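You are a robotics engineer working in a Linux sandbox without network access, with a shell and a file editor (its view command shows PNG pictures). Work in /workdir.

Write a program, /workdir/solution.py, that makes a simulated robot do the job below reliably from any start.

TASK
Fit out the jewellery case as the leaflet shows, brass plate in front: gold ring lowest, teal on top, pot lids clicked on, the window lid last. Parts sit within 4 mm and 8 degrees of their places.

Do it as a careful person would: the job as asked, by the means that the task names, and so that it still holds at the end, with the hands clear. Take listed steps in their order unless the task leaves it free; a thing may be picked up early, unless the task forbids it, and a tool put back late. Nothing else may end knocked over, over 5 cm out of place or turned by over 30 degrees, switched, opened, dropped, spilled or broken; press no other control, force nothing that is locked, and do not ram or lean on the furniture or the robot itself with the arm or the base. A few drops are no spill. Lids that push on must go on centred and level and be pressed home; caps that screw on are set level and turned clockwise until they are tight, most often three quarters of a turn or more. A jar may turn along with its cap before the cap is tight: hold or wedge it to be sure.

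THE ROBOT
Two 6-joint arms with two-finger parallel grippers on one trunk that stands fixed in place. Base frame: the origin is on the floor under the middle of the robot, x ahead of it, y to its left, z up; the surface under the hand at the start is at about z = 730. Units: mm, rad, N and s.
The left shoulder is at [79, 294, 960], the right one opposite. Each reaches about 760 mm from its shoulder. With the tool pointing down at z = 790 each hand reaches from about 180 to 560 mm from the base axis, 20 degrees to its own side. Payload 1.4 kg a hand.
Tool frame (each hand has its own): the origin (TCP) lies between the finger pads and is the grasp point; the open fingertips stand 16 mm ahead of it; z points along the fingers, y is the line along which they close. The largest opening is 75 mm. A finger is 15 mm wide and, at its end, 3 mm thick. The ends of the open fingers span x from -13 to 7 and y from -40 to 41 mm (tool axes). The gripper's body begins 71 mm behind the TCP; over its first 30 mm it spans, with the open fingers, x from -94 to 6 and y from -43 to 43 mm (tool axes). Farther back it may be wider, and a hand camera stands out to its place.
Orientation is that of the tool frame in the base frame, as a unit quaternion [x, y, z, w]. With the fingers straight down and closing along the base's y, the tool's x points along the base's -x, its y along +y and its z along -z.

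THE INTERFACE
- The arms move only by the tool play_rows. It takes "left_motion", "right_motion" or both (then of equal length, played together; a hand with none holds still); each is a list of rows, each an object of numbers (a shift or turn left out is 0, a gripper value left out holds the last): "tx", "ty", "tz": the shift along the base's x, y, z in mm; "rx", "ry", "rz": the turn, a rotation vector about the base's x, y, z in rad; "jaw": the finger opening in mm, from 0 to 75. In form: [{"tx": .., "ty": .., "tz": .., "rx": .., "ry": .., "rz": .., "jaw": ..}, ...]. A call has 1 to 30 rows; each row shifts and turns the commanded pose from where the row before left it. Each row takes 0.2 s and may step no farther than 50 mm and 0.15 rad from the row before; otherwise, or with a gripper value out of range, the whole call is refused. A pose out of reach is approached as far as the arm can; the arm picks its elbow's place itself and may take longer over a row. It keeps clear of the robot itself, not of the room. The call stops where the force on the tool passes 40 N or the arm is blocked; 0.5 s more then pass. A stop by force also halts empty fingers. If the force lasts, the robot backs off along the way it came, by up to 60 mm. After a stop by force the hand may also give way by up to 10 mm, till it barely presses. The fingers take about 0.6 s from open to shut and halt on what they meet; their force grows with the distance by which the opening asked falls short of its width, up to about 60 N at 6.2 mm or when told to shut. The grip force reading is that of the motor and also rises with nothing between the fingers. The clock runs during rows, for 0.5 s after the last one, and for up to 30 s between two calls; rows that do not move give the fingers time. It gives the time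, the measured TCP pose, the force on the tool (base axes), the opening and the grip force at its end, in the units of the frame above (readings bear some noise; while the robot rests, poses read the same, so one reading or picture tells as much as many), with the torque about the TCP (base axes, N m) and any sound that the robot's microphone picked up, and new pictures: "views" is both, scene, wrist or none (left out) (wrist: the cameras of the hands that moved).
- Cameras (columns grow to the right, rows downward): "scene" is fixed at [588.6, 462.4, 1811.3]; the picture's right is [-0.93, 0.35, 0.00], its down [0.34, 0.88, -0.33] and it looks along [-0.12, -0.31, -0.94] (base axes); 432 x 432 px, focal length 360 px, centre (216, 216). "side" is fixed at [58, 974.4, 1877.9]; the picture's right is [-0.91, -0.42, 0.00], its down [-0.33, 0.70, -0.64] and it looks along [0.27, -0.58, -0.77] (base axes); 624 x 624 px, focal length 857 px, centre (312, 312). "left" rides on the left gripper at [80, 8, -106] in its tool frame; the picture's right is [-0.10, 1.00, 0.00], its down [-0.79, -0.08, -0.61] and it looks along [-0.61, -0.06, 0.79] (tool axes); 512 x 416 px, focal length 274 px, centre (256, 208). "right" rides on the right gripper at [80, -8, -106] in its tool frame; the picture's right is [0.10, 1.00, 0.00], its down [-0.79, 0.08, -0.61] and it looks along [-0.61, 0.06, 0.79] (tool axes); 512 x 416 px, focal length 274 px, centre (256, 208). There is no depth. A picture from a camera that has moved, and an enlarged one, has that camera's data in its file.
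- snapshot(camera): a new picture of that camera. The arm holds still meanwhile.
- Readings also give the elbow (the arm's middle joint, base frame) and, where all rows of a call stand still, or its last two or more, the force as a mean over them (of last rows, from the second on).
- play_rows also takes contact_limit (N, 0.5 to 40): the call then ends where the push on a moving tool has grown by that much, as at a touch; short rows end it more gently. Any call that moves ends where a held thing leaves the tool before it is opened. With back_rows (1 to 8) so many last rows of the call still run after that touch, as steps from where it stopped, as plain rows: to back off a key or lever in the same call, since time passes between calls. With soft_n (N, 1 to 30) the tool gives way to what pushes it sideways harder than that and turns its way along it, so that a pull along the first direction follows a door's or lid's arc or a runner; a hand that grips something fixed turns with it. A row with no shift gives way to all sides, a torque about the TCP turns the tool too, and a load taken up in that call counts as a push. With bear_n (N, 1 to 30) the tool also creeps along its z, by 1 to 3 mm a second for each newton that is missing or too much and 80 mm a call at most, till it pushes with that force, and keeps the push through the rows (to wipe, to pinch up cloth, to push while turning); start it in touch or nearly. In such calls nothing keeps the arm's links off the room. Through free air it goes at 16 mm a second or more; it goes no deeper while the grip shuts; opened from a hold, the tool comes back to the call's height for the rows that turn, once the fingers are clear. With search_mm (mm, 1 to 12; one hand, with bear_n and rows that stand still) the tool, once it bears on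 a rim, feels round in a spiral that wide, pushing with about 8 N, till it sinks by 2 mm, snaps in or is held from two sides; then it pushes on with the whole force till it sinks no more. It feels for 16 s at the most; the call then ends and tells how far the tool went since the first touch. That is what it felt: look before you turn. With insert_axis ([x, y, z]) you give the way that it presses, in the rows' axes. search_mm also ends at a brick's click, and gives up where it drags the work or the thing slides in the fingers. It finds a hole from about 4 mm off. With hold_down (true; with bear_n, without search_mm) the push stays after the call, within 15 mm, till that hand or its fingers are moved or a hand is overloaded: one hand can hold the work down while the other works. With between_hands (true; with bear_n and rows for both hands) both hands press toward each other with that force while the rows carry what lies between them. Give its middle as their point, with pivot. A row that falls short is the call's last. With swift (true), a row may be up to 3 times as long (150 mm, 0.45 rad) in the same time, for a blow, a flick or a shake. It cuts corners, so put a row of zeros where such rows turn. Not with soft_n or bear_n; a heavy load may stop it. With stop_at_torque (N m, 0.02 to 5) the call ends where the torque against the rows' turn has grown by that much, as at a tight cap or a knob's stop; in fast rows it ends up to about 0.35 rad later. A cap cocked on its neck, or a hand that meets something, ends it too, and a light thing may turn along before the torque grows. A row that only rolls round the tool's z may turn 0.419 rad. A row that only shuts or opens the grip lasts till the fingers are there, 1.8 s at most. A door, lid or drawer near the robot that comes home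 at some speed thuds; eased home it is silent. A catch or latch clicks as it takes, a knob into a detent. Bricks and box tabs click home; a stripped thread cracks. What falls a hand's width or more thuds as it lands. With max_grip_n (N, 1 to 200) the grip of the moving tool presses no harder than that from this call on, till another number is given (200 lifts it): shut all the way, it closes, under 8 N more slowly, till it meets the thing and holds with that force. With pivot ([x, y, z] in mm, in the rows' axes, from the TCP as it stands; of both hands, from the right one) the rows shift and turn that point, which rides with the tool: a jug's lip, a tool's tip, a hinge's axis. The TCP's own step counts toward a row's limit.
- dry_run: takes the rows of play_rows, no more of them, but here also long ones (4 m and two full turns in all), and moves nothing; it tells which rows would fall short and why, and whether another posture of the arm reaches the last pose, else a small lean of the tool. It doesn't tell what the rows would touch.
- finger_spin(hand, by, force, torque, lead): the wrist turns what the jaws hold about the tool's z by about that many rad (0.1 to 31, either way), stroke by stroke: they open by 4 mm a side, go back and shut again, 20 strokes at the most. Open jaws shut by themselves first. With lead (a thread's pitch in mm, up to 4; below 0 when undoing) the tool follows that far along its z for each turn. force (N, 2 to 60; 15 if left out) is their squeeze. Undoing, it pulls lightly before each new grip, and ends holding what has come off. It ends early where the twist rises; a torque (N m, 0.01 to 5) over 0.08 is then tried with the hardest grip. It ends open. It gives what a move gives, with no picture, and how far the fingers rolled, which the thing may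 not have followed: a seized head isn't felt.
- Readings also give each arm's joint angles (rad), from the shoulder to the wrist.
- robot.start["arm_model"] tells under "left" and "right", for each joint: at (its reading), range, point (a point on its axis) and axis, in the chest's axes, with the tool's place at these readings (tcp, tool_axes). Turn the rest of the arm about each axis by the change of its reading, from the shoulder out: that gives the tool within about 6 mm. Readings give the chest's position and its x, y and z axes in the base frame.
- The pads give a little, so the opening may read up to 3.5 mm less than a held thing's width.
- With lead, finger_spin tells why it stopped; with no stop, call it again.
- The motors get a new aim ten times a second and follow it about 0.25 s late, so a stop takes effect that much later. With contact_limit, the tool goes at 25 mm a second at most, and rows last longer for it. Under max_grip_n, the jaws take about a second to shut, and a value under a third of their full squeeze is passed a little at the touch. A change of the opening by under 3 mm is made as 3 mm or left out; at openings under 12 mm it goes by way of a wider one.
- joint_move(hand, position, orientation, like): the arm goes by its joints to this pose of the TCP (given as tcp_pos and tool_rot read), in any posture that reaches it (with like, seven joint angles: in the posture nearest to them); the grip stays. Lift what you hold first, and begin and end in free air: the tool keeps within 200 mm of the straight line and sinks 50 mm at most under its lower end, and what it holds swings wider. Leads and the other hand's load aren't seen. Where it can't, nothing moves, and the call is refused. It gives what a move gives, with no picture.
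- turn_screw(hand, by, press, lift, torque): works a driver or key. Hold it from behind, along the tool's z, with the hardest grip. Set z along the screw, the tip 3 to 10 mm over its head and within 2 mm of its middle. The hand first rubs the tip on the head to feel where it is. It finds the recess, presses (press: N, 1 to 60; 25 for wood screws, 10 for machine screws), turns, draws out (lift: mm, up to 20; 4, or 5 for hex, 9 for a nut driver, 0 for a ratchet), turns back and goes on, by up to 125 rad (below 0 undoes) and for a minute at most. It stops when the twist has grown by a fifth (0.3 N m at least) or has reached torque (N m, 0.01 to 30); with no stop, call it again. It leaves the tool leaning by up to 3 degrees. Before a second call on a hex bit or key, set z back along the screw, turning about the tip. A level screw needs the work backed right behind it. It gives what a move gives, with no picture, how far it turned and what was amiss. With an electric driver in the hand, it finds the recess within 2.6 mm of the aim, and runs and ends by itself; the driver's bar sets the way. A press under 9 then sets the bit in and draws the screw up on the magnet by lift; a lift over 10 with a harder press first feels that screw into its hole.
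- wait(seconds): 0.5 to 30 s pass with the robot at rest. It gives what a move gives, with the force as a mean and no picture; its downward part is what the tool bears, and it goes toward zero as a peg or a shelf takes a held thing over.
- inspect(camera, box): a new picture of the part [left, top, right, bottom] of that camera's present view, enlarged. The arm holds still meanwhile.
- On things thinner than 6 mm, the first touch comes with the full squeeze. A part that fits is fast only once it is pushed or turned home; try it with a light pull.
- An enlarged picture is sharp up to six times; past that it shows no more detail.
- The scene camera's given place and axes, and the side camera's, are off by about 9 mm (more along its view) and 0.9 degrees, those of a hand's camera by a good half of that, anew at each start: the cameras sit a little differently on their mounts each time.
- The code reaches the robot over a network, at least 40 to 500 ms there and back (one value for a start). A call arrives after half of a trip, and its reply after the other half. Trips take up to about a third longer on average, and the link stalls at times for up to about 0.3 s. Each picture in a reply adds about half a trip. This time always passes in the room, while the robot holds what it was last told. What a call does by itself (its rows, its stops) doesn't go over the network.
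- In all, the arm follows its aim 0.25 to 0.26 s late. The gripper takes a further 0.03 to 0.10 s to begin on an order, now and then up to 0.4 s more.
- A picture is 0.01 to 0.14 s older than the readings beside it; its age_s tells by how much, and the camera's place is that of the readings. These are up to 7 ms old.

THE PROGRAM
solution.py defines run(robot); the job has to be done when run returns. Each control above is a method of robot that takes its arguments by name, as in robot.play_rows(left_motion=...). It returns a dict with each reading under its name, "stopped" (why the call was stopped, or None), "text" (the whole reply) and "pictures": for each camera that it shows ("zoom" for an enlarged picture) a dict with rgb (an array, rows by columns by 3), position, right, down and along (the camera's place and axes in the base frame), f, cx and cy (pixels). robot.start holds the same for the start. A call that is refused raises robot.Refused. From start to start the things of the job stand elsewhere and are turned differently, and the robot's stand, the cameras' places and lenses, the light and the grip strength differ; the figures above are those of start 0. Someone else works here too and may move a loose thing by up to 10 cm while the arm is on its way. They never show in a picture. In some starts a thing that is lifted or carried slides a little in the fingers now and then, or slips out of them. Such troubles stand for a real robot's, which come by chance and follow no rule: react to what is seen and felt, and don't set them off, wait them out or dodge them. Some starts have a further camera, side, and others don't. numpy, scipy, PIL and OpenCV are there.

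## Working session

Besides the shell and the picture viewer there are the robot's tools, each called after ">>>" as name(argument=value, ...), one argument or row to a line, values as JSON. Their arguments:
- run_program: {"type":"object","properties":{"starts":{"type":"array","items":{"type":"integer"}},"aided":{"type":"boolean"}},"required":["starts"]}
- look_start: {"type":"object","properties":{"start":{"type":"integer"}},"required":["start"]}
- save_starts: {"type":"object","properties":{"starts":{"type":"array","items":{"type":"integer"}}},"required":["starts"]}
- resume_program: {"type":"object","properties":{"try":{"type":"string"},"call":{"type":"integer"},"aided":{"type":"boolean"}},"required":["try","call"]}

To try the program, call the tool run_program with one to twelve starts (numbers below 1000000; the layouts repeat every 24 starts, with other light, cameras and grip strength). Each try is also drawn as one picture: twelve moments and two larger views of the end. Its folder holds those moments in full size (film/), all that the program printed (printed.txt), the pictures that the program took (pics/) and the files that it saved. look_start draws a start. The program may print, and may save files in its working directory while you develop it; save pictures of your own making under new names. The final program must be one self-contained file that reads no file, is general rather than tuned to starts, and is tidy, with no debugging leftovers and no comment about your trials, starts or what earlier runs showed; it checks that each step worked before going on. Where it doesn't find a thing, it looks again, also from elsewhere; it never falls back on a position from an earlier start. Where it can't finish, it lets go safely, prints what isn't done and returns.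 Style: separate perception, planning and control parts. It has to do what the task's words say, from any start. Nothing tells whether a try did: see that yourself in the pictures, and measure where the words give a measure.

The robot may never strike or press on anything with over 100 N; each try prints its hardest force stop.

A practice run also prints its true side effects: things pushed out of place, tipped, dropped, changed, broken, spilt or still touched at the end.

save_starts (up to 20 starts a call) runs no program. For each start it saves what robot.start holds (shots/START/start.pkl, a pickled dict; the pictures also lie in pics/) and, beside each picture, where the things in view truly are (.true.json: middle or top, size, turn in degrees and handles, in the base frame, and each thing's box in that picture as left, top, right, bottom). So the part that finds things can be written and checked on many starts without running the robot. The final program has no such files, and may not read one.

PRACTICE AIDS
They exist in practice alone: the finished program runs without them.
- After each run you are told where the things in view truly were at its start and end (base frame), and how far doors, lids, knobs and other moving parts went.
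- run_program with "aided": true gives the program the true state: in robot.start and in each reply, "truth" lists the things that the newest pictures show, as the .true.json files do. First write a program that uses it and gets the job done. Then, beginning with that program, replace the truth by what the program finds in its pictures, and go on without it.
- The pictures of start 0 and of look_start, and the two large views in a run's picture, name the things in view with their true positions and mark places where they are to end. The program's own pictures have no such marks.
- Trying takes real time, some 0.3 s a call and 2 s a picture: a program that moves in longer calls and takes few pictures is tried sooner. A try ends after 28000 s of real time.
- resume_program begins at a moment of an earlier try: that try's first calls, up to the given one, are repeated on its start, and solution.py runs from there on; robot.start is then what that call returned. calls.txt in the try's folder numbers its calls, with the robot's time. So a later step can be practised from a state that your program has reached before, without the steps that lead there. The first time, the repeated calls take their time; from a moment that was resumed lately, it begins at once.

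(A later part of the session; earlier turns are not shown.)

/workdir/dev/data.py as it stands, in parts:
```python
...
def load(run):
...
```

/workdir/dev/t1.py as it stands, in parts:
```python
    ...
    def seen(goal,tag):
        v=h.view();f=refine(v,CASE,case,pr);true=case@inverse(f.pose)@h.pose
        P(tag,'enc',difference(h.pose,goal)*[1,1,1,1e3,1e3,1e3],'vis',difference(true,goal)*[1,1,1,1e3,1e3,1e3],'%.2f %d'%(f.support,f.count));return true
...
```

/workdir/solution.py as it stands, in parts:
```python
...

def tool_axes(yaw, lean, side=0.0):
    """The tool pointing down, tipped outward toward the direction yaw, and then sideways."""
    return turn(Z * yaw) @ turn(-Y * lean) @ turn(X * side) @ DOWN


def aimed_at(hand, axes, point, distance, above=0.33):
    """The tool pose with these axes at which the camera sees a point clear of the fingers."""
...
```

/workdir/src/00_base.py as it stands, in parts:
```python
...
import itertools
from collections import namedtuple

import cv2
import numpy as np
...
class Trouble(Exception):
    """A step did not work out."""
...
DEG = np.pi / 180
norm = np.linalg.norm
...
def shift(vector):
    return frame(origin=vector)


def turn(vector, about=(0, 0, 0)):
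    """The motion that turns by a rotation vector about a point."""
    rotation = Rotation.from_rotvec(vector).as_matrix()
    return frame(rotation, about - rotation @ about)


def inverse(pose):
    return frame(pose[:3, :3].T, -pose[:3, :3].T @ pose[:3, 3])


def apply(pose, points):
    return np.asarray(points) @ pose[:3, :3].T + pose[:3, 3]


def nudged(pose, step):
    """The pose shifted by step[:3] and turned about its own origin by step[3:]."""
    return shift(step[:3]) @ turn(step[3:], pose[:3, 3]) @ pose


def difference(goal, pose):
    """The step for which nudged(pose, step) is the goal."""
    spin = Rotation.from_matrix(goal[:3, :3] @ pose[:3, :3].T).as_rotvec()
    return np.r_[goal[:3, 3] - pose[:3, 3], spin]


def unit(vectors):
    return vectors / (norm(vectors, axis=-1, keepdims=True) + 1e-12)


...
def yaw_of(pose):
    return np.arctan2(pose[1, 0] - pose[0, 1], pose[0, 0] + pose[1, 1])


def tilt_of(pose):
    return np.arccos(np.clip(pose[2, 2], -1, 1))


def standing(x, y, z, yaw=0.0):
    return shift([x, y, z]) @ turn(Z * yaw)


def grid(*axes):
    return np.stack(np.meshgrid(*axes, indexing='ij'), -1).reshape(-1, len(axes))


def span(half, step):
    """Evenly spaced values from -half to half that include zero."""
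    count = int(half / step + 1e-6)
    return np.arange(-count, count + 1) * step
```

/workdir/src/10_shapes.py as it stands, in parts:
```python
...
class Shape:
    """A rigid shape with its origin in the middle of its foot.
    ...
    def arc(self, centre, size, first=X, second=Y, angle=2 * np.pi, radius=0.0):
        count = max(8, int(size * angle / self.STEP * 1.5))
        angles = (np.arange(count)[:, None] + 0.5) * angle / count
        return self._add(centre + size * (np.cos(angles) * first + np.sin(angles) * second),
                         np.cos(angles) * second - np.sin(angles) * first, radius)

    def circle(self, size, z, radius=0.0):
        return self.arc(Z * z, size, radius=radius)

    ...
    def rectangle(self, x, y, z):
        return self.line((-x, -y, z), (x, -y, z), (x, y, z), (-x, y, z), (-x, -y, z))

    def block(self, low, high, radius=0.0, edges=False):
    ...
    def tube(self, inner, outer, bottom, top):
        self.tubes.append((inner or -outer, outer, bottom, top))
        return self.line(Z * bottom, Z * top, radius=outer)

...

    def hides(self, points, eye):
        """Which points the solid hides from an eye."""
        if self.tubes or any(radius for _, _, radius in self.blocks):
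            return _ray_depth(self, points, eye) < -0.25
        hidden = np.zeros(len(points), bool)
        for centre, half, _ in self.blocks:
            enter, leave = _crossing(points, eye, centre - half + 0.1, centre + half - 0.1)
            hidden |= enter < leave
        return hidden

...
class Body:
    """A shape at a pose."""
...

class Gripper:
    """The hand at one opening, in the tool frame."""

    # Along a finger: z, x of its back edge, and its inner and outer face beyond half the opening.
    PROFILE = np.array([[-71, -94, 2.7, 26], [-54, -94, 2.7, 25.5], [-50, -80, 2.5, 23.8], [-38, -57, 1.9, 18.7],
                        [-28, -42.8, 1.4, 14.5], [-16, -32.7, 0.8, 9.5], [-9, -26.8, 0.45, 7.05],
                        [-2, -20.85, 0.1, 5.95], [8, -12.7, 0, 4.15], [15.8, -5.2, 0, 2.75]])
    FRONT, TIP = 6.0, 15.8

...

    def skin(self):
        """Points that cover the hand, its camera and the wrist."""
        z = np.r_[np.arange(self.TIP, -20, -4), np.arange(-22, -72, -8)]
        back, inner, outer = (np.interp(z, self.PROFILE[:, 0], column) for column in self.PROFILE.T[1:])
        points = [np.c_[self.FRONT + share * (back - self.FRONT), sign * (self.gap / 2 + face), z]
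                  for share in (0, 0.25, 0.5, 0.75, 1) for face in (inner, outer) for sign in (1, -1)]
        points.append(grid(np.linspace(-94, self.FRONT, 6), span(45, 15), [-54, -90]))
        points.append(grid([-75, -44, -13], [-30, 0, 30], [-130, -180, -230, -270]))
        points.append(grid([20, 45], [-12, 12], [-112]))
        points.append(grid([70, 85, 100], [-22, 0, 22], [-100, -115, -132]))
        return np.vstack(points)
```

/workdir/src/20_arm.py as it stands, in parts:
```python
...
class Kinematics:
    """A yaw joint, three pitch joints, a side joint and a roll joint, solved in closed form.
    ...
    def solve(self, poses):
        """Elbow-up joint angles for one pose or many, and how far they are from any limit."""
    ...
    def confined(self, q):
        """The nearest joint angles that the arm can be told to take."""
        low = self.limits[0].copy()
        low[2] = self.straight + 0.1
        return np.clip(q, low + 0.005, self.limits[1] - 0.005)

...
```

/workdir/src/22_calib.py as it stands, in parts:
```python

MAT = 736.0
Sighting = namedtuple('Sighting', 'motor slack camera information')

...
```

View /workdir/tmp/m.png

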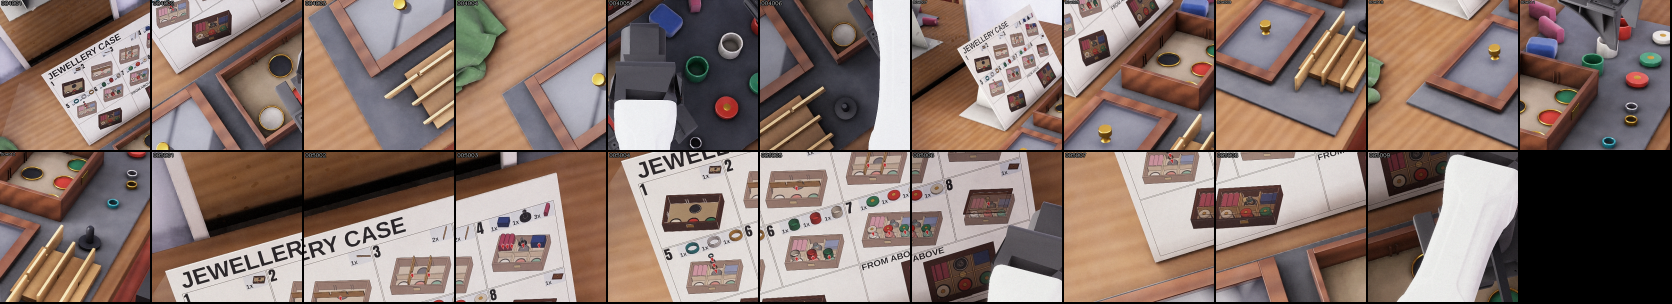

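```bash
cd /workdir && python - <<'E'
s=open('src/00_base.py').read()
s=s.replace('''def grid(*axes):''','''def tool_axes(yaw, lean, side=0.0):
    """The tool pointing down, tipped outward toward the direction yaw, and then sideways."""
    return turn(Z * yaw) @ turn(-Y * lean) @ turn(X * side) @ turn(Y * np.pi)


def grid(*axes):''')
s=s.replace('''    return np.asarray(points) @ pose[:3, :3].T + pose[:3, 3]
''','''    """Points moved by one pose, or by each of many."""
    moved = np.asarray(points) @ np.swapaxes(pose[..., :3, :3], -1, -2)
    return moved + (pose[:, None, :3, 3] if pose.ndim == 3 else pose[:3, 3])
''')
s=s.replace("from collections import namedtuple\n","from collections import namedtuple\nfrom functools import cached_property\n")
open('src/00_base.py','w').write(s)

s=open('src/10_shapes.py').read()
s=s.replace('''    def hides(self, points, eye):
        """Which points the solid hides from an eye."""''','''    @cached_property
    def core(self):
        """Some points that are spread through the solid."""
        low, high = self.bounds()
        points = np.random.default_rng(0).uniform(low, high, (1500, 3))
        return points[self.distance(points) < -0.7][:70]

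    @cached_property
    def hull(self):
        """Points on the sharp edges and round the rounded ones, to judge how far the shape extends."""
        points = grid(*np.linspace(*self.bounds(), 9).T)
        slopes = np.stack([self.distance(points + 0.1 * axis) - self.distance(points - 0.1 * axis) for axis in np.eye(3)], -1)
        distance = self.distance(points)
        return (points - unit(slopes) * distance[:, None])[distance > -0.01][::2]

    def hides(self, points, eye):
        """Which points the solid hides from an eye."""''')
s=s.replace('''class Gripper:''','''class Assembly:
    """Bodies that are fitted to a picture as one shape."""

    def __init__(self, bodies):
        self.bodies = bodies
        self.ridges = np.vstack([np.c_[apply(body.pose, body.shape.ridges[:, :3]), body.shape.ridges[:, 3:6] @ body.pose[:3, :3].T,
                                       body.shape.ridges[:, 6]] for body in bodies])

    def bounds(self):
        return self.ridges[:, :3].min(0), self.ridges[:, :3].max(0)

    def hides(self, points, eye):
        hidden = np.zeros(len(points), bool)
        for body in self.bodies:
            hidden[~hidden] = body.hides(points[~hidden], eye)
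        return hidden


class Gripper:''')
s=s.replace('''    def skin(self):
        """Points that cover the hand, its camera and the wrist."""''','''    def skin(self):
        """Points that cover the fingers, the housing, the wrist and the camera."""''')
open('src/10_shapes.py','w').write(s)
s=open('src/22_calib.py').read()
s=s.replace("MAT = 736.0\n","")
open('src/22_calib.py','w').write(s)
E
cat > src/12_things.py <<'E'


MAT = 736.0

# The case frame: x away from the brass plate, y to the left, z up from the underside.
INNER_X, INNER_Y, FLOOR, RIB_TOP, RIM = 77.0, 112.0, 6.0, 34.0, 55.7
CROSSING, CELL_X, CELL_Y = 38.17, 39.75, 76.33
POT_SEATS = {'white': (-CELL_X, CELL_Y), 'red': (-CELL_X, 0), 'green': (-CELL_X, -CELL_Y)}
POST_SEAT = (CELL_X, 0)


def _case():
    shape = Shape().rectangle(85, 120, 0).rectangle(85, 120, RIM)
    shape.rectangle(INNER_X, INNER_Y, FLOOR).rectangle(INNER_X, INNER_Y, RIM)
    shape.block((-85, -120, 0), (85, 120, FLOOR))
    for sign in (1, -1):
        shape.block((sign * INNER_X, -120, 0), (sign * 85, 120, RIM))
        shape.block((-85, sign * INNER_Y, 0), (85, sign * 120, RIM))
        for side in (1, -1):
            shape.line((side * 85, sign * 120, 0), (side * 85, sign * 120, RIM))
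            shape.block((side * 3.1, sign * (INNER_Y - 3), 0), (side * 6.1, sign * INNER_Y, RIB_TOP))
            for y in (CROSSING, -CROSSING):
                shape.block((sign * (INNER_X - 3), y + side * 3.1, 0), (sign * INNER_X, y + side * 6.1, RIB_TOP))
    for seat in [*POT_SEATS.values(), POST_SEAT]:
        shape.arc(np.r_[seat, 7.6], 24.4, radius=1.4)
    return shape


def _divider(half, notches, mouth):
    """A plate along x with notches that run from its middle height to the edge at the height mouth."""
    shape = Shape().block((-half, -2.5, 0), (half, 2.5, 34), edges=True)
    for x, y in itertools.product(notches, (2.5, -2.5)):
        shape.line((x - 3, y, mouth), (x - 3, y, 17), (x + 3, y, 17), (x + 3, y, mouth))
    return shape


def _rack():
    shape = Shape()
    for near, far in ((-60, -43.2), (-36.8, -3.2), (3.2, 36.8), (43.2, 60)):
        shape.block((near, -61, 0), (far, 61, 13.5), edges=True)
    return shape


def _roll():
    shape = Shape().block((-35.5, -10.5, 0), (35.5, 10.5, 25.5)).block((-35.5, -10.5, 2), (35.5, 10.5, 36), 10.5)
    shape.line((-35.5, 0, 25.5), (35.5, 0, 25.5), radius=10.5).rectangle(35.4, 10.4, 0.1)
    for sign in (1, -1):
        shape.arc(np.array([sign * 35.4, 0, 25.5]), 10.4, Y, Z, np.pi)
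        for y in (10.4, -10.4):
            shape.line((sign * 35.4, y, 0), (sign * 35.4, y, 25.5))
    return shape


def _window_lid():
    shape = Shape().rectangle(85, 120, 7).rectangle(85, 120, 15).rectangle(63.2, 98.2, 15)
    for sign in (1, -1):
        shape.block((sign * 85, -120, 7), (sign * 63.2, 120, 15)).block((-85, sign * 120, 7), (85, sign * 98.2, 15))
        shape.block((sign * 76, -111, 0), (sign * 70, 111, 7)).block((-76, sign * 111, 0), (76, sign * 105, 7))
    return shape.tube(0, 11.4, 27.3, 38.6).circle(11.3, 38.7).circle(11.3, 27.3).tube(0, 5.7, 14, 27.3)


CASE, RACK = _case(), _rack()

Grasp = namedtuple('Grasp', 'pose width cost')


def pinches(width, tips, yaw=0.0, cost=0.0):
    """Grasps from above at every lean, with the fingertips at each of the given points."""
    return [Grasp(shift(tip) @ tool_axes(yaw, lean) @ shift([-np.clip(10 * lean, -2, 2), 0, -Gripper.TIP]), width, cost)
            for tip in tips for lean in np.arange(-30, 53, 7.5) * DEG]


def pinches_round(width, centre, axes, cost):
    """Grasps of a middle point from all sides, closing along the y of the given axes."""
    return [Grasp(shift(centre) @ axes @ turn(Y * lean) @ turn(Z * flip) @ shift(-10 * Z), width, cost)
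            for lean in np.arange(0, 360, 10) * DEG for flip in (0, np.pi)]


def rocked(edge, degrees, cost):
    """Poses tipped either way over a lower edge along x, from which a thing falls back on its foot."""
    return [(turn(-X * sign * angle * DEG, np.array(edge) * [1, sign, 1]), cost * angle)
            for angle in degrees for sign in (1, -1)]


def raised(variants, heights):
    """The variants, and each of them let go from some mm higher."""
    return [(shift(Z * height) @ pose, cost + 0.25 * height) for pose, cost in variants for height in (0, *heights)]


UPRIGHT = [(np.eye(4), 0.0)]


class Kind:
    """A kind of part and how it is handled.

    order: into how many equal turns about z its symmetry divides.
    releases: poses, relative to its place, in which it may be let go, each with a cost.
    gates: heights over that pose at which it is lined up before it goes lower.
    play: how well it has to be lined up there: along its x and y, and about z.
    rests: the ways it may lie on the table.
    """

    def __init__(self, shape, order, grasps, gates, play, releases=UPRIGHT, rests=(np.eye(4),)):
        self.shape, self.grasps, self.gates, self.play, self.releases, self.rests = shape, grasps, gates, play, releases, rests
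        self.round = order > 2
        self.twins = np.array([turn(Z * 2 * np.pi * k / order) for k in range(order)])


LONG_DIVIDER = Kind(_divider(111.5, [CROSSING, -CROSSING], 34), 2,
                    pinches(5, [(0, 0, 19)]) + pinches(5, [(x, 0, 19) for x in (18, -18)], cost=0.3)
                    + pinches(5, [(x, 0, 19) for x in (58, -58)], cost=1.5),
                    [54, 32], (0.4, 0.4, 0.003),
                    UPRIGHT + [(shift(Z * (28 - 1 / (angle * DEG))) @ turn(X * sign * angle * DEG), angle)
                               for angle in (2.5, 4, 5.5, 7, 9) for sign in (1, -1)])
SHORT_DIVIDER = Kind(_divider(76.5, [0], 0), 2, pinches(5, [(x, 0, 19) for x in (17, -17, 24, -24)]),
                     [54, 32], (0.4, 0.4, 0.004))
PILLOW = Kind(Shape().block((-31, -22, 0), (31, 22, 36.2), 10.4, edges=True), 2,
              pinches(44, [(0, 0, 16)]) + pinches(62, [(0, 0, 18)], np.pi / 2, cost=0.5),
              [54], (1.0, 1.0, 0.02), raised(UPRIGHT + rocked((0, 11.6, 10.4), (8, 16, 24), 0.08), (6, 12, 18)))
ROLL = Kind(_roll(), 2,
            pinches(21, [(0, 0, 18), (0, 0, 22)]) + pinches(21, [(x, 0, 20) for x in (12, -12)], cost=0.3)
            + pinches_round(71, (0, 0, 17), turn(Z * np.pi / 2), 3) + pinches_round(36, (0, 0, 18), turn(X * np.pi / 2), 1),
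            [54], (0.6, 0.6, 0.01), raised(UPRIGHT + rocked((0, 10.5, 0), (8, 13, 18), 0.06), (4, 8, 12, 16)),
            (np.eye(4), shift([0, 18, 10.5]) @ turn(X * np.pi / 2)))
POST = Kind(Shape().tube(0, 22, 0, 7.5).tube(0, 7.5, 7.5, 40).circle(21.9, 7.4).circle(21.9, 0.1).circle(7.5, 7.5).circle(4.4, 44),
            24, pinches(15, [(0, 0, 22)]), [54, 8], (0.6, 0.6, 9))
RING = Kind(Shape().tube(9, 12, 0.7, 8.3).circle(12, 8.3).circle(12, 0.7).circle(9, 8.3).circle(9, 0.7),
            24, pinches(24, [(0, 0, 2.8)]), [42], (0.9, 0.9, 9), raised(UPRIGHT, (4, 8, 12)))
POT = Kind(Shape().tube(19, 22, 0, 32).tube(0, 21, 0, 3).circle(22, 31.8).circle(19, 31.8).circle(22, 0),
           24, pinches(44, [(0, 0, 16), (0, 0, 21)]), [54, 8], (0.6, 0.6, 9))
POT_LID = Kind(Shape().tube(0, 22, 6, 14).tube(0, 18.2, 0, 6).circle(22, 13.9).circle(22, 6).circle(18.1, 0.4).circle(6.6, 14),
               24, pinches(44, [(0, 0, 7.8)]), [28, 10], (0.45, 0.45, 9))
WINDOW_LID = Kind(_window_lid(), 2, [grasp for yaw in np.arange(12) * np.pi / 12 for grasp in pinches(22.8, [(0, 0, 26)], yaw)],
                  [24, 11], (0.6, 0.6, 0.004))


class Part:
    """One part: where it belongs in the case, and where it was last seen."""

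    def __init__(self, name, kind, colour, place, onto=None):
        self.name, self.kind, self.shape, self.colour, self.place, self.onto = name, kind, kind.shape, colour, place, onto
        self.pose = None
        self.inside = False

    @property
    def body(self):
        return Body(self.shape, self.pose)


def leaflet_steps():
    """All parts, in the order in which the leaflet puts them in."""
    across = np.pi / 2
    parts = [Part('long divider', LONG_DIVIDER, None, standing(0, 0, FLOOR, across))]
    parts += [Part('short divider', SHORT_DIVIDER, None, standing(0, y, FLOOR)) for y in (-CROSSING, CROSSING)]
    post = Part('ring post', POST, 'black', standing(*POST_SEAT, FLOOR))
    parts += [Part('pillow', PILLOW, 'blue', standing(CELL_X, -CELL_Y, FLOOR, across)), post]
    parts += [Part('ring roll', ROLL, 'pink', standing(CELL_X, CELL_Y + y, FLOOR)) for y in (22, -21.3, 0.3)]
    parts += [Part(f'{colour} ring', RING, colour, standing(*POST_SEAT, FLOOR + 7.5 + 9 * level), post)
              for level, colour in enumerate(('gold', 'silver', 'teal'))]
    pots = [Part(f'{colour} pot', POT, colour, standing(*seat, FLOOR)) for colour, seat in list(POT_SEATS.items())[::-1]]
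    parts += pots + [Part(f'{pot.name} lid', POT_LID, pot.colour, shift(26 * Z) @ pot.place, pot) for pot in pots]
    return parts + [Part('window lid', WINDOW_LID, None, standing(0, 0, RIM - 7))]


class Scene:
    """What is known of the table: the case, the parts, and what else must not be touched."""

    def __init__(self, case):
        self.case, self.table = case, case.copy()
        self.parts, self.rack = leaflet_steps(), None

    def move_case(self, pose):
        """Put the case, with all that is in it, at a new pose."""
        for part in self.parts:
            if part.inside:
                part.pose = pose @ inverse(self.case) @ part.pose
        self.case = pose

    def bodies(self, but=None):
        known = [part.body for part in self.parts if part.pose is not None and part is not but]
        return [Body(CASE, self.case), *known, *filter(None, [self.rack])]

    def filled_case(self, but=None):
        """The case and its contents as one shape."""
        back = inverse(self.case)
        return Assembly([Body(CASE, np.eye(4))] + [Body(part.shape, back @ part.pose)
                                                   for part in self.parts if part.inside and part is not but])

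    def leaflet_room(self, points):
        """How far points are from the leaflet, which leans back on its stand behind the case."""
        x, y, z = np.moveaxis(apply(inverse(self.table), points), -1, 0)
        return np.max([0.88 * (138 + 0.5 * z - x), y - 265, -225 - y, z - 290], axis=0)
E
cat > src/50_plan.py <<'E'


# ============================================================================ planning

CRUISE = MAT + 74
Move = namedtuple('Move', 'hand grasp start opening release halt cost')


def bearing(hand, point):
    way = point - hand.kinematics.base
    return np.arctan2(way[1], way[0])


def view_poses(hand, point, distances, leans, scene, floor=CRUISE):
    """Safe postures in which the camera sees a point clear of the fingers: joint angles and cameras."""
    poses = []
    for yaw, lean, side in grid(span(1.5, 0.375), leans, span(0.4, 0.4)):
        axes = tool_axes(yaw + bearing(hand, point), lean, side)
        for distance, above in grid(distances, [0.25, 0.42]):
            poses.append(shift(point - apply(axes @ hand.calibration.mount, distance * unit(np.array([0, -above, 1])))) @ axes)
    poses = np.array(poses)
    q, room = hand.kinematics.solve(poses)
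    skin = apply(poses, Gripper(75).skin()[::2])
    safe = (room > 0.14) & (skin[..., 2].min(1) > floor) & (skin[..., 0].min(1) > 90) & (scene.leaflet_room(skin).min(1) > 25)
    return q[safe], poses[safe] @ hand.calibration.mount


def lookout(hand, point, distance, scene, unlike=None):
    """A posture for a steep look at a point from about so far, if possible not from the place unlike."""
    q, cameras = view_poses(hand, point, distance * np.array([1, 1.25, 1.55]), np.arange(-0.4, 0.8, 0.15), scene)
    if not len(q):
        return None
    way = cameras[:, :3, 3] - point
    cost = 3 * norm(way[:, :2], axis=1) / way[:, 2] + 3 * norm(way, axis=1) / distance + 0.5 * np.abs(q - hand.q).sum(1)
    if unlike is not None:
        cost -= np.minimum(norm(cameras[:, :3, 3] - unlike, axis=1), 150) / 30
    return q[cost.argmin()]


def calibration_tour(hand, scene, count):
    """Postures that differ as much as they can and all show the case from safely above."""
    options = view_poses(hand, apply(scene.case, [0, 0, 30]), [230, 300, 380], [-0.15, 0.1, 0.35, 0.6], scene, MAT + 120)[0]
    chosen, scale = [hand.q], np.array([1, 1.5, 1.2, 1.2, 2, 0.6])
    while len(chosen) <= count:
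        chosen.append(options[norm((options[:, None] - chosen) * scale, axis=2).min(1).argmax()])
    tour, rest = chosen[:1], chosen[1:]
    while rest:
        tour.append(rest.pop(int(np.argmin(np.abs(np.array(rest) - tour[-1]).max(1)))))
    return tour[1:]


def straight(start, goal):
    """Poses along the straight way from one pose to another."""
    step = difference(goal, start)
    count = int(max(norm(step[:3]) / 8, norm(step[3:]) / 0.05)) + 1
    return [nudged(start, step * (k + 1) / count) for k in range(count)]


def route(hand, goal, scene, load=np.zeros((0, 3))):
    """Poses along a way to the goal: up, across at a safe height and clear of the leaflet, and down."""
    points = np.vstack([Gripper(75).skin(), load])

    def lifted(pose):
        return shift(Z * max(0, CRUISE - apply(pose, points)[:, 2].min())) @ pose

    first, last = lifted(hand.pose), lifted(goal)
    ends = [hand.kinematics.confined(hand.kinematics.solve(pose)[0]) for pose in (first, last)]
    across = np.array([lifted(hand.kinematics.pose(q)) for q in np.linspace(*ends, 25)[1:-1]])
    ramp = np.minimum(np.arange(1, 24), np.arange(23, 0, -1)).clip(0, 4) / 4
    for _ in range(4):
        lack = np.maximum(30 * ramp - scene.leaflet_room(apply(across, points)).min(1), 0)
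        across[:, 0, 3] -= np.maximum(lack, gaussian_filter1d(1.5 * lack, 2.5) * ramp)
    return straight(hand.pose, first) + list(across) + [last] + straight(last, goal)


def posture_costs(hand, tools):
    """How awkward it is for an arm to hold its tool at each pose and to lift it from there."""
    q, room = hand.kinematics.solve(tools)
    room = np.minimum(room, hand.kinematics.solve(shift(Z * 70) @ tools)[1] + 0.05)
    slant = np.arccos(np.clip(-tools[..., 2, 2], -1, 1))
    cost = 1.5 * slant ** 2 + 40 * np.maximum(0.35 - room, 0) ** 2 + 0.1 * q[..., 5] ** 2 + 0.5 * q[..., 4] ** 2
    return np.where((room > 0.03) & (slant < 1.0), cost, np.inf)


def crowding_costs(tools, opening, scene, part, ground):
    """How nearly the hand, opened so far, touches other things at each tool pose."""
    skin = Gripper(opening).skin()
    margin = np.interp(skin[:, 2], [-70, -20], [5, 0])
    points = apply(tools, skin)
    above = (points[..., 2] - ground - margin).min(1)
    cost = np.where(above > -0.5, 0.1 * np.maximum(3 - above, 0) ** 2, np.inf)
    leaflet = scene.leaflet_room(points).min(1)
    cost += np.where(leaflet > 3, 0.004 * np.maximum(25 - leaflet, 0) ** 2, np.inf)
    row, column = np.nonzero((points[..., 2] < MAT + 70) & np.isfinite(cost)[:, None])
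    points = points[row, column]
    for body in scene.bodies(but=part):
        wanted = 4.0 if Body(CASE, scene.case).distance(body.pose[None, :3, 3], 60)[0] < 45 else 10.0
        near = np.flatnonzero(np.abs(points[:, :2] - body.pose[:2, 3]).max(1) < norm(body.high[:2]) + 16)
        room = np.full(len(tools), wanted)
        np.minimum.at(room, row[near], body.distance(points[near], 16) - margin[column[near]])
        cost += np.where(room > 0.05 * wanted, 4 * (1 - room / wanted) ** 2, np.inf)
    return cost


def release_opening(width):
    return min(max(width + 4, 13), 75)


def pick_openings(width):
    """Openings with which to come down on a thing, each with its cost."""
    return [(min(width + 20, 75), 0.0), (min(width + 10, 75), 1.0), (release_opening(width), 3.0)]


def grasp_table(hand, scene, part, variants, openings, ground):
    """For each grasp of a part its least cost over some (pose, cost) variants, with that pose and opening."""
    grasps = part.kind.grasps
    poses = np.array([pose @ twin for pose, _ in variants for twin in part.kind.twins])
    tools = poses[:, None] @ np.array([grasp.pose for grasp in grasps])
    base = posture_costs(hand, tools) + np.repeat([cost for _, cost in variants], len(part.kind.twins))[:, None]
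    widths = np.array([grasp.width for grasp in grasps])
    cost, chosen = np.full(base.shape, np.inf), np.zeros(base.shape)
    for width in np.unique(widths):
        for opening, extra in openings(width):
            todo = (base + extra < cost.min(0)) & (widths == width)
            if todo.any():
                fresh = np.full(base.shape, np.inf)
                fresh[todo] = base[todo] + extra + crowding_costs(tools[todo], opening, scene, part, ground)
                cost, chosen = np.minimum(cost, fresh), np.where(fresh < cost, opening, chosen)
    best, columns = cost.argmin(0), np.arange(len(grasps))
    return cost[best, columns], poses[best], chosen[best, columns]


def lowest(shape, pose):
    return apply(pose, shape.hull)[:, 2].min()


def pick_variants(part):
    """The part's pose, and for light loose blocks also poses into which closing fingers will ease it."""
    variants = [(part.pose, 0.0)]
    if part.kind in (ROLL, PILLOW) and not part.inside:
        centre = apply(part.pose, [0, 0, 18])
        variants += [(turn(Z * angle * DEG, centre) @ part.pose, 0.22 * abs(angle)) for angle in (10, -10, 20, -20)]
        if tilt_of(part.pose) < 0.5:
            variants += [(part.pose @ turn(X * angle * DEG, 20 * Z), 0.25 * abs(angle)) for angle in (8, -8, 14, -14)]
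    return variants


def halts(hands, scene, part, count=4):
    """Roomy spots on the mat, near to both arms, where a part can be put down for a new grasp."""
    spots = apply(scene.table, grid(np.arange(-185, 90, 15), np.arange(-410, 420, 15), [0]))
    spots[:, 2] = MAT
    room = np.min([body.distance(spots + Z * height, 90) for body in scene.bodies(but=part) for height in (6, 20)], axis=0)
    room -= norm(part.shape.hull[:, :2], axis=1).max()
    reach = np.max([norm(spots[:, :2] - hand.kinematics.base[:2], axis=1) for hand in hands], axis=0)
    cost = np.where(room > 10, np.maximum(reach, 460) / 40 - np.minimum(room, 45) / 12, np.inf)
    chosen = []
    while len(chosen) < count and np.isfinite(cost.min()):
        chosen.append(spots[cost.argmin()])
        cost[norm(spots - chosen[-1], axis=1) < 50] = np.inf
    return chosen


def destination(scene, part):
    """Where a part belongs now: in the case, and in line with the part that it goes onto."""
    pose = scene.case @ part.place
    if part.onto:
        pose[:2, 3] = part.onto.pose[:2, 3]
    return pose


def plan_move(hands, scene, part):
    """The next move on the cheapest way of a part to its place: straight there, or to a halt for a new grasp."""
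    def tables(variants, openings, ground):
        return [np.array(column) for column in zip(*(grasp_table(hand, scene, part, variants, openings, ground) for hand in hands))]

    def releasing(width):
        return [(release_opening(width), 0.0)]

    goal, own = destination(scene, part), np.array([grasp.cost for grasp in part.kind.grasps])
    pick, starts, openings = tables(pick_variants(part), pick_openings, lowest(part.shape, part.pose))
    onward, releases, _ = tables([(goal @ pose, cost) for pose, cost in part.kind.releases], releasing, MAT)
    halting = np.zeros(onward.shape, bool)
    if (pick + own + onward).min() > onward.min() + 4.5:
        rests = part.kind.rests if tilt_of(part.pose) > 0.7 else part.kind.rests[:1]
        tipped = UPRIGHT + (rocked((0, 10.5, 0), (12, 20), 0.1) if len(rests) > 1 else [])
        stops = []
        for spot, rest in itertools.product(halts(hands, scene, part, 5 - len(rests)), rests):
            upright = tilt_of(rest) < 0.1
            for yaw in [0] if part.kind.round else np.arange(0, 180 if upright else 360, 30) * DEG:
                pose = standing(*spot, yaw) @ rest
                put = tables([(pose @ change, cost) for change, cost in (tipped if upright else UPRIGHT)], releasing, MAT)
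                stops.append((put, tables([(pose, 0.0)], pick_openings, MAT)[0]))
        for _ in rests:
            known = onward.copy()
            for (put, poses, _), again in stops:
                via = put + 3 + (again + own + known).min()
                better = via < onward
                onward[better], releases[better], halting[better] = via[better], poses[better], True
    total = pick + own + onward
    best = np.unravel_index(total.argmin(), total.shape)
    if not np.isfinite(total[best]):
        raise Trouble(f'no arm can take the {part.name} and bring it to its place')
    return Move(hands[best[0]], part.kind.grasps[best[1]], inverse(part.pose) @ starts[best], openings[best],
                releases[best] if halting[best] else inverse(goal) @ releases[best], halting[best], total[best])
E
cat > dev/plan24.py <<'E'
exec(open('/workdir/dev/lib.py').read())
class FH:
    def __init__(s,st,side): s.side=side;s.kinematics=Kinematics(st,side)
def scene_of(n):
    st=pickle.load(open(f'/workdir/shots/{n}/start.pkl','rb'));T={}
    for f in glob.glob(f'/workdir/shots/{n}/pics/*.true.json'):
        for t in json.load(open(f))['things']: T[(t['name'],tuple(t['centre']))]=t
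    T=list(T.values());c=[t for t in T if 'case' in t['name']][0]
    sc=Scene(standing(c['centre'][0]+1,c['centre'][1],MAT,(c['yaw']+90)*DEG))
    sc.rack=Body(RACK,sc.case@shift([-150,280,0]))
    for p in sc.parts:
        if p.kind is POT_LID: p.pose=sc.case@shift([-150,{'red':-185,'green':-272,'white':-358}[p.colour],0]);continue
        key={'ring post':'post','ring roll':'roll'}.get(p.name,p.name).split()
        t=[t for t in T if all(k in t['name'].split() for k in key)]
        if not t: print('missing',p.name);p.pose=sc.case@shift([-100,-300,0]);continue
        t=t[0];T.remove(t);yaw=t['yaw']*DEG+(np.pi/2 if p.kind in(ROLL,WINDOW_LID) else 0)
        p.pose=standing(*t['centre'][:2],t['foot_top_z'][0],yaw)
        if p.kind is ROLL and t['foot_top_z'][1]-t['foot_top_z'][0]<28: p.pose=p.pose@ROLL.rests[1]
    return st,sc
def describe(m,p,sc):
    t=p.pose@m.start@m.grasp.pose;g=(m.release if m.halt else destination(sc,p)@m.release)
    rel='halt(%d,%d)t%d'%(*g[:2,3],tilt_of(g)/DEG) if m.halt else 'h%d t%d'%(lowest(p.shape,m.release)+.5,tilt_of(m.release)/DEG+.5)
    mis=min(norm(difference(m.start@tw,np.eye(4))[3:]) for tw in p.kind.twins)/DEG
    return '%s%s w%d o%d s%d/%d%s %s c%.1f'%(m.hand.side[0].upper(),'',m.grasp.width,m.opening,np.arccos(-t[2,2])/DEG+.5,np.arccos(-(g@m.grasp.pose)[2,2])/DEG+.5,' mis%d'%mis if mis>1 else '',rel,m.cost)
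if __name__=='__main__':
  verbose=len(sys.argv)<4
  for n in map(int,sys.argv[1:]):
    st,sc=scene_of(n);hands=[FH(st,s) for s in('left','right')];t0=time.time();out=[];cnt=0
    for p in sc.parts:
        line=[];c0=0
        try:
            for k in range(4):
                m=plan_move(hands,sc,p);line.append(describe(m,p,sc));cnt+=1;c0=max(c0,m.cost-4*m.halt)
                if not m.halt: break
                g=m.release
                if tilt_of(g)<.7: g=standing(*g[:2,3],MAT,yaw_of(g))
                p.pose=g
        except Trouble as e: line.append('FAIL');c0=99
        p.pose=destination(sc,p);p.inside=True
        if verbose or c0>9.5: out.append('   %s: %s'%(p.name,' | '.join(line)))
    print(n,sc.case[:2,3],cnt,'moves %.0fs'%(time.time()-t0));print('\n'.join(out),flush=True)
E
python dev/plan24.py 0 13
```

```text
0 [540. 170.] 21 moves 21s
   long divider: L w5 o25 s8/8 h0 t0 c0.4
   short divider: L w5 o25 s8/8 h0 t0 c0.2
   short divider: L w5 o25 s8/8 h0 t0 c0.2
   pillow: L w44 o64 s23/24 h0 t8 c1.9
   ring post: L w15 o35 s23/23 h0 t0 c0.5
   ring roll: R w21 o41 s45/45 halt(353,281)t0 c6.4 | L w21 o41 s15/20 h0 t13 c1.3
   ring roll: R w21 o41 s38/38 halt(567,0)t0 c6.8 | L w21 o41 s30/32 h0 t13 c2.1
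   ring roll: R w21 o41 s45/45 halt(353,281)t0 c10.2 | L w21 o41 s15/15 h16 t0 c5.3
   gold ring: L w24 o44 s23/23 h3 t0 c1.6
   silver ring: L w24 o44 s23/23 h0 t0 c0.7
   teal ring: L w24 o44 s23/23 h0 t0 c0.7
   green pot: L w44 o64 s23/23 h0 t0 c0.7
   red pot: L w44 o64 s45/45 h0 t0 c3.8
   white pot: L w44 o64 s30/30 h0 t0 c1.0
   green pot lid: L w44 o64 s15/15 h0 t0 c0.8
   red pot lid: L w44 o64 s8/8 h0 t0 c0.5
   white pot lid: L w44 o64 s30/30 h0 t0 c1.6
   window lid: L w22 o42 s15/15 h0 t0 c0.2
13 [594. 123.] 22 moves 33s
   long divider: L w5 o25 s23/23 h5 t2 c4.7
   short divider: L w5 o25 s23/23 h0 t0 c0.8
   short divider: L w5 o25 s15/15 h0 t0 c0.6
   pillow: R w44 o64 s38/38 halt(451,203)t0 c12.8 | L w44 o64 s45/47 h12 t16 c7.6
   ring post: L w15 o35 s30/30 h0 t0 c1.2
   ring roll: R w21 o41 s38/38 halt(405,231)t0 c6.5 | L w21 o41 s30/32 h0 t13 c2.1
   ring roll: FAIL
   ring roll: R w21 o41 s38/38 mis8 halt(405,231)t0 c14.6 | L w21 o41 s30/30 h16 t0 c7.6
   gold ring: L w24 o44 s30/30 h3 t0 c2.2
   silver ring: L w24 o44 s30/30 h0 t0 c1.7
   teal ring: L w24 o44 s30/30 h0 t0 c2.1
   green pot: L w44 o64 s38/38 h0 t0 c2.5
   red pot: R w44 o64 s15/15 halt(410,81)t0 c3.4 | L w44 o64 s15/15 h0 t0 c0.2
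   white pot: R w44 o64 s15/15 halt(410,81)t0 c3.5 | L w44 o64 s15/15 h0 t0 c0.3
   green pot lid: L w44 o64 s30/30 h0 t0 c1.7
   red pot lid: L w44 o64 s23/23 h0 t0 c1.2
   white pot lid: L w44 o64 s45/45 h0 t0 c3.2
   window lid: L w22 o42 s30/30 h0 t0 c0.9
```

```bash
cd /workdir && python - <<'E'
import sys;sys.argv=['x']
__name__='m'
exec(open('/workdir/dev/plan24.py').read())
st,sc=scene_of(13);hands=[FH(st,s) for s in('left','right')]
p=[p for p in sc.parts if p.kind is ROLL and tilt_of(p.pose)>1][0];print(p.pose,lowest(p.shape,p.pose))
c,_,_=grasp_table(hands[1],sc,p,pick_variants(p),pick_openings,lowest(p.shape,p.pose))
print([(i,g.width,round(x,1)) for i,(g,x) in enumerate(zip(ROLL.grasps,c)) if np.isfinite(x)])
for sp in halts(hands,sc,p,3):
  print(sp)
  for yaw in range(0,360,30):
    pose=standing(*sp,yaw*DEG)@ROLL.rests[1]
    o=[]
    for h in hands:
        c,_,_=grasp_table(h,sc,p,[(pose,0)],pick_openings,MAT);u=np.min([grasp_table(h,sc,p,[(standing(*sp,y*DEG)@a,b) for a,b in rocked((0,10.5,0),(12,20),.1)],pick_openings,MAT)[0] for y in range(0,180,30)],0)
        o.append((np.isfinite(c).sum(),np.isfinite(u).sum(),(c+u).min().round(1)))
    print(yaw,*[tuple(map(float,x)) for x in o])
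  break
E
```

```text
[[   1.     0.     0.   619. ]
 [   0.     0.    -1.  -339. ]
 [   0.     1.     0.   740.5]
 [   0.     0.     0.     1. ]] 730.0
[(125, 36, np.float64(1.0)), (127, 36, np.float64(0.4)), (129, 36, np.float64(0.8)), (131, 36, np.float64(2.3)), (161, 36, np.float64(1.0)), (163, 36, np.float64(0.4)), (165, 36, np.float64(0.8)), (167, 36, np.float64(2.3))]
[451.12 203.06 736.  ]
0 (14.0, 74.0, inf) (0.0, 36.0, inf)
30 (12.0, 74.0, inf) (4.0, 36.0, inf)
60 (32.0, 74.0, inf) (4.0, 36.0, inf)
90 (36.0, 74.0, inf) (2.0, 36.0, inf)
120 (18.0, 74.0, inf) (4.0, 36.0, inf)
150 (26.0, 74.0, inf) (4.0, 36.0, inf)
180 (14.0, 74.0, inf) (0.0, 36.0, inf)
210 (12.0, 74.0, inf) (4.0, 36.0, inf)
240 (32.0, 74.0, 3.6) (4.0, 36.0, inf)
270 (36.0, 74.0, 3.6) (2.0, 36.0, inf)
300 (18.0, 74.0, 3.8) (4.0, 36.0, inf)
330 (24.0, 74.0, 3.4) (4.0, 36.0, inf)
```

```bash
cd /workdir && ls -la . src dev && wc -l src/*.py dev/*.py && cat dev/mk.sh
```

```text
.:
total 92
drwxr-xr-x 11 agent agent  4096 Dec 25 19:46 .
drwxr-xr-x 22 root  root   4096 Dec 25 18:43 ..
drwxr-xr-x  2 agent agent  4096 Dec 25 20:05 __pycache__
drwxr-xr-x  2 agent agent  4096 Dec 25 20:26 dev
drwxr-xr-x  2 agent agent  4096 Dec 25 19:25 exp
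drwxr-xr-x  2 agent agent  4096 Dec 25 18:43 pics
drwxr-xr-x 23 agent agent  4096 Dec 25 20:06 runs
drwxr-xr-x 26 agent agent  4096 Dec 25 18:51 shots
-rw-r--r--  1 agent agent 46976 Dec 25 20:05 solution.py
drwxr-xr-x  2 agent agent  4096 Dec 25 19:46 src
drwxr-xr-x  3 agent agent  4096 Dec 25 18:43 start0
drwxr-xr-x  2 agent agent  4096 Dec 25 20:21 tmp

dev:
total 60
drwxr-xr-x  2 agent agent 4096 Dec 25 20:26 .
drwxr-xr-x 11 agent agent 4096 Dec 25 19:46 ..
-rw-r--r--  1 agent agent  508 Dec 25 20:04 data.py
-rw-r--r--  1 agent agent 2745 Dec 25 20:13 dims.py
-rw-r--r--  1 agent agent 2054 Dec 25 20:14 dims2.py
-rw-r--r--  1 agent agent  961 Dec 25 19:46 fing.py
-rw-r--r--  1 agent agent 1937 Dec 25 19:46 fing2.py
-rw-r--r--  1 agent agent 3223 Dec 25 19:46 lib.py
-rwxr-xr-x  1 agent agent  227 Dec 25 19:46 mk.sh
-rw-r--r--  1 agent agent 2540 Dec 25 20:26 plan24.py
-rw-r--r--  1 agent agent 2965 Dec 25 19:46 t1.py
-rw-r--r--  1 agent agent 4414 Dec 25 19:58 t2.py
-rw-r--r--  1 agent agent 6731 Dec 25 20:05 t3.py

src:
total 84
drwxr-xr-x  2 agent agent  4096 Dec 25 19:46 .
drwxr-xr-x 11 agent agent  4096 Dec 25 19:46 ..
-rw-r--r--  1 agent agent  2758 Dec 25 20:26 00_base.py
-rw-r--r--  1 agent agent  9633 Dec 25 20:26 10_shapes.py
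-rw-r--r--  1 agent agent  9840 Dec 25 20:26 12_things.py
-rw-r--r--  1 agent agent  5535 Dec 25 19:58 20_arm.py
-rw-r--r--  1 agent agent  5149 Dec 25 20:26 22_calib.py
-rw-r--r--  1 agent agent  8016 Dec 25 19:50 30_view.py
-rw-r--r--  1 agent agent  1127 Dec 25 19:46 40_survey.py
-rw-r--r--  1 agent agent 10542 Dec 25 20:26 50_plan.py
-rw-r--r--  1 agent agent  6748 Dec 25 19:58 60_hand.py
   99 src/00_base.py
  213 src/10_shapes.py
  192 src/12_things.py
  111 src/20_arm.py
  101 src/22_calib.py
  139 src/30_view.py
   21 src/40_survey.py
  204 src/50_plan.py
  127 src/60_hand.py
   11 dev/data.py
   45 dev/dims.py
   33 dev/dims2.py
   19 dev/fing.py
   34 dev/fing2.py
   48 dev/lib.py
   41 dev/plan24.py
   46 dev/t1.py
   72 dev/t2.py
   91 dev/t3.py
 1647 total
#!/bin/bash
cd /workdir; (cat src/*.py; echo; echo "import time,pickle"; echo "np.set_printoptions(precision=1,suppress=True,linewidth=220,floatmode='fixed',sign=' ')"; cat "$@") > solution.py; python -m py_compile solution.py
```

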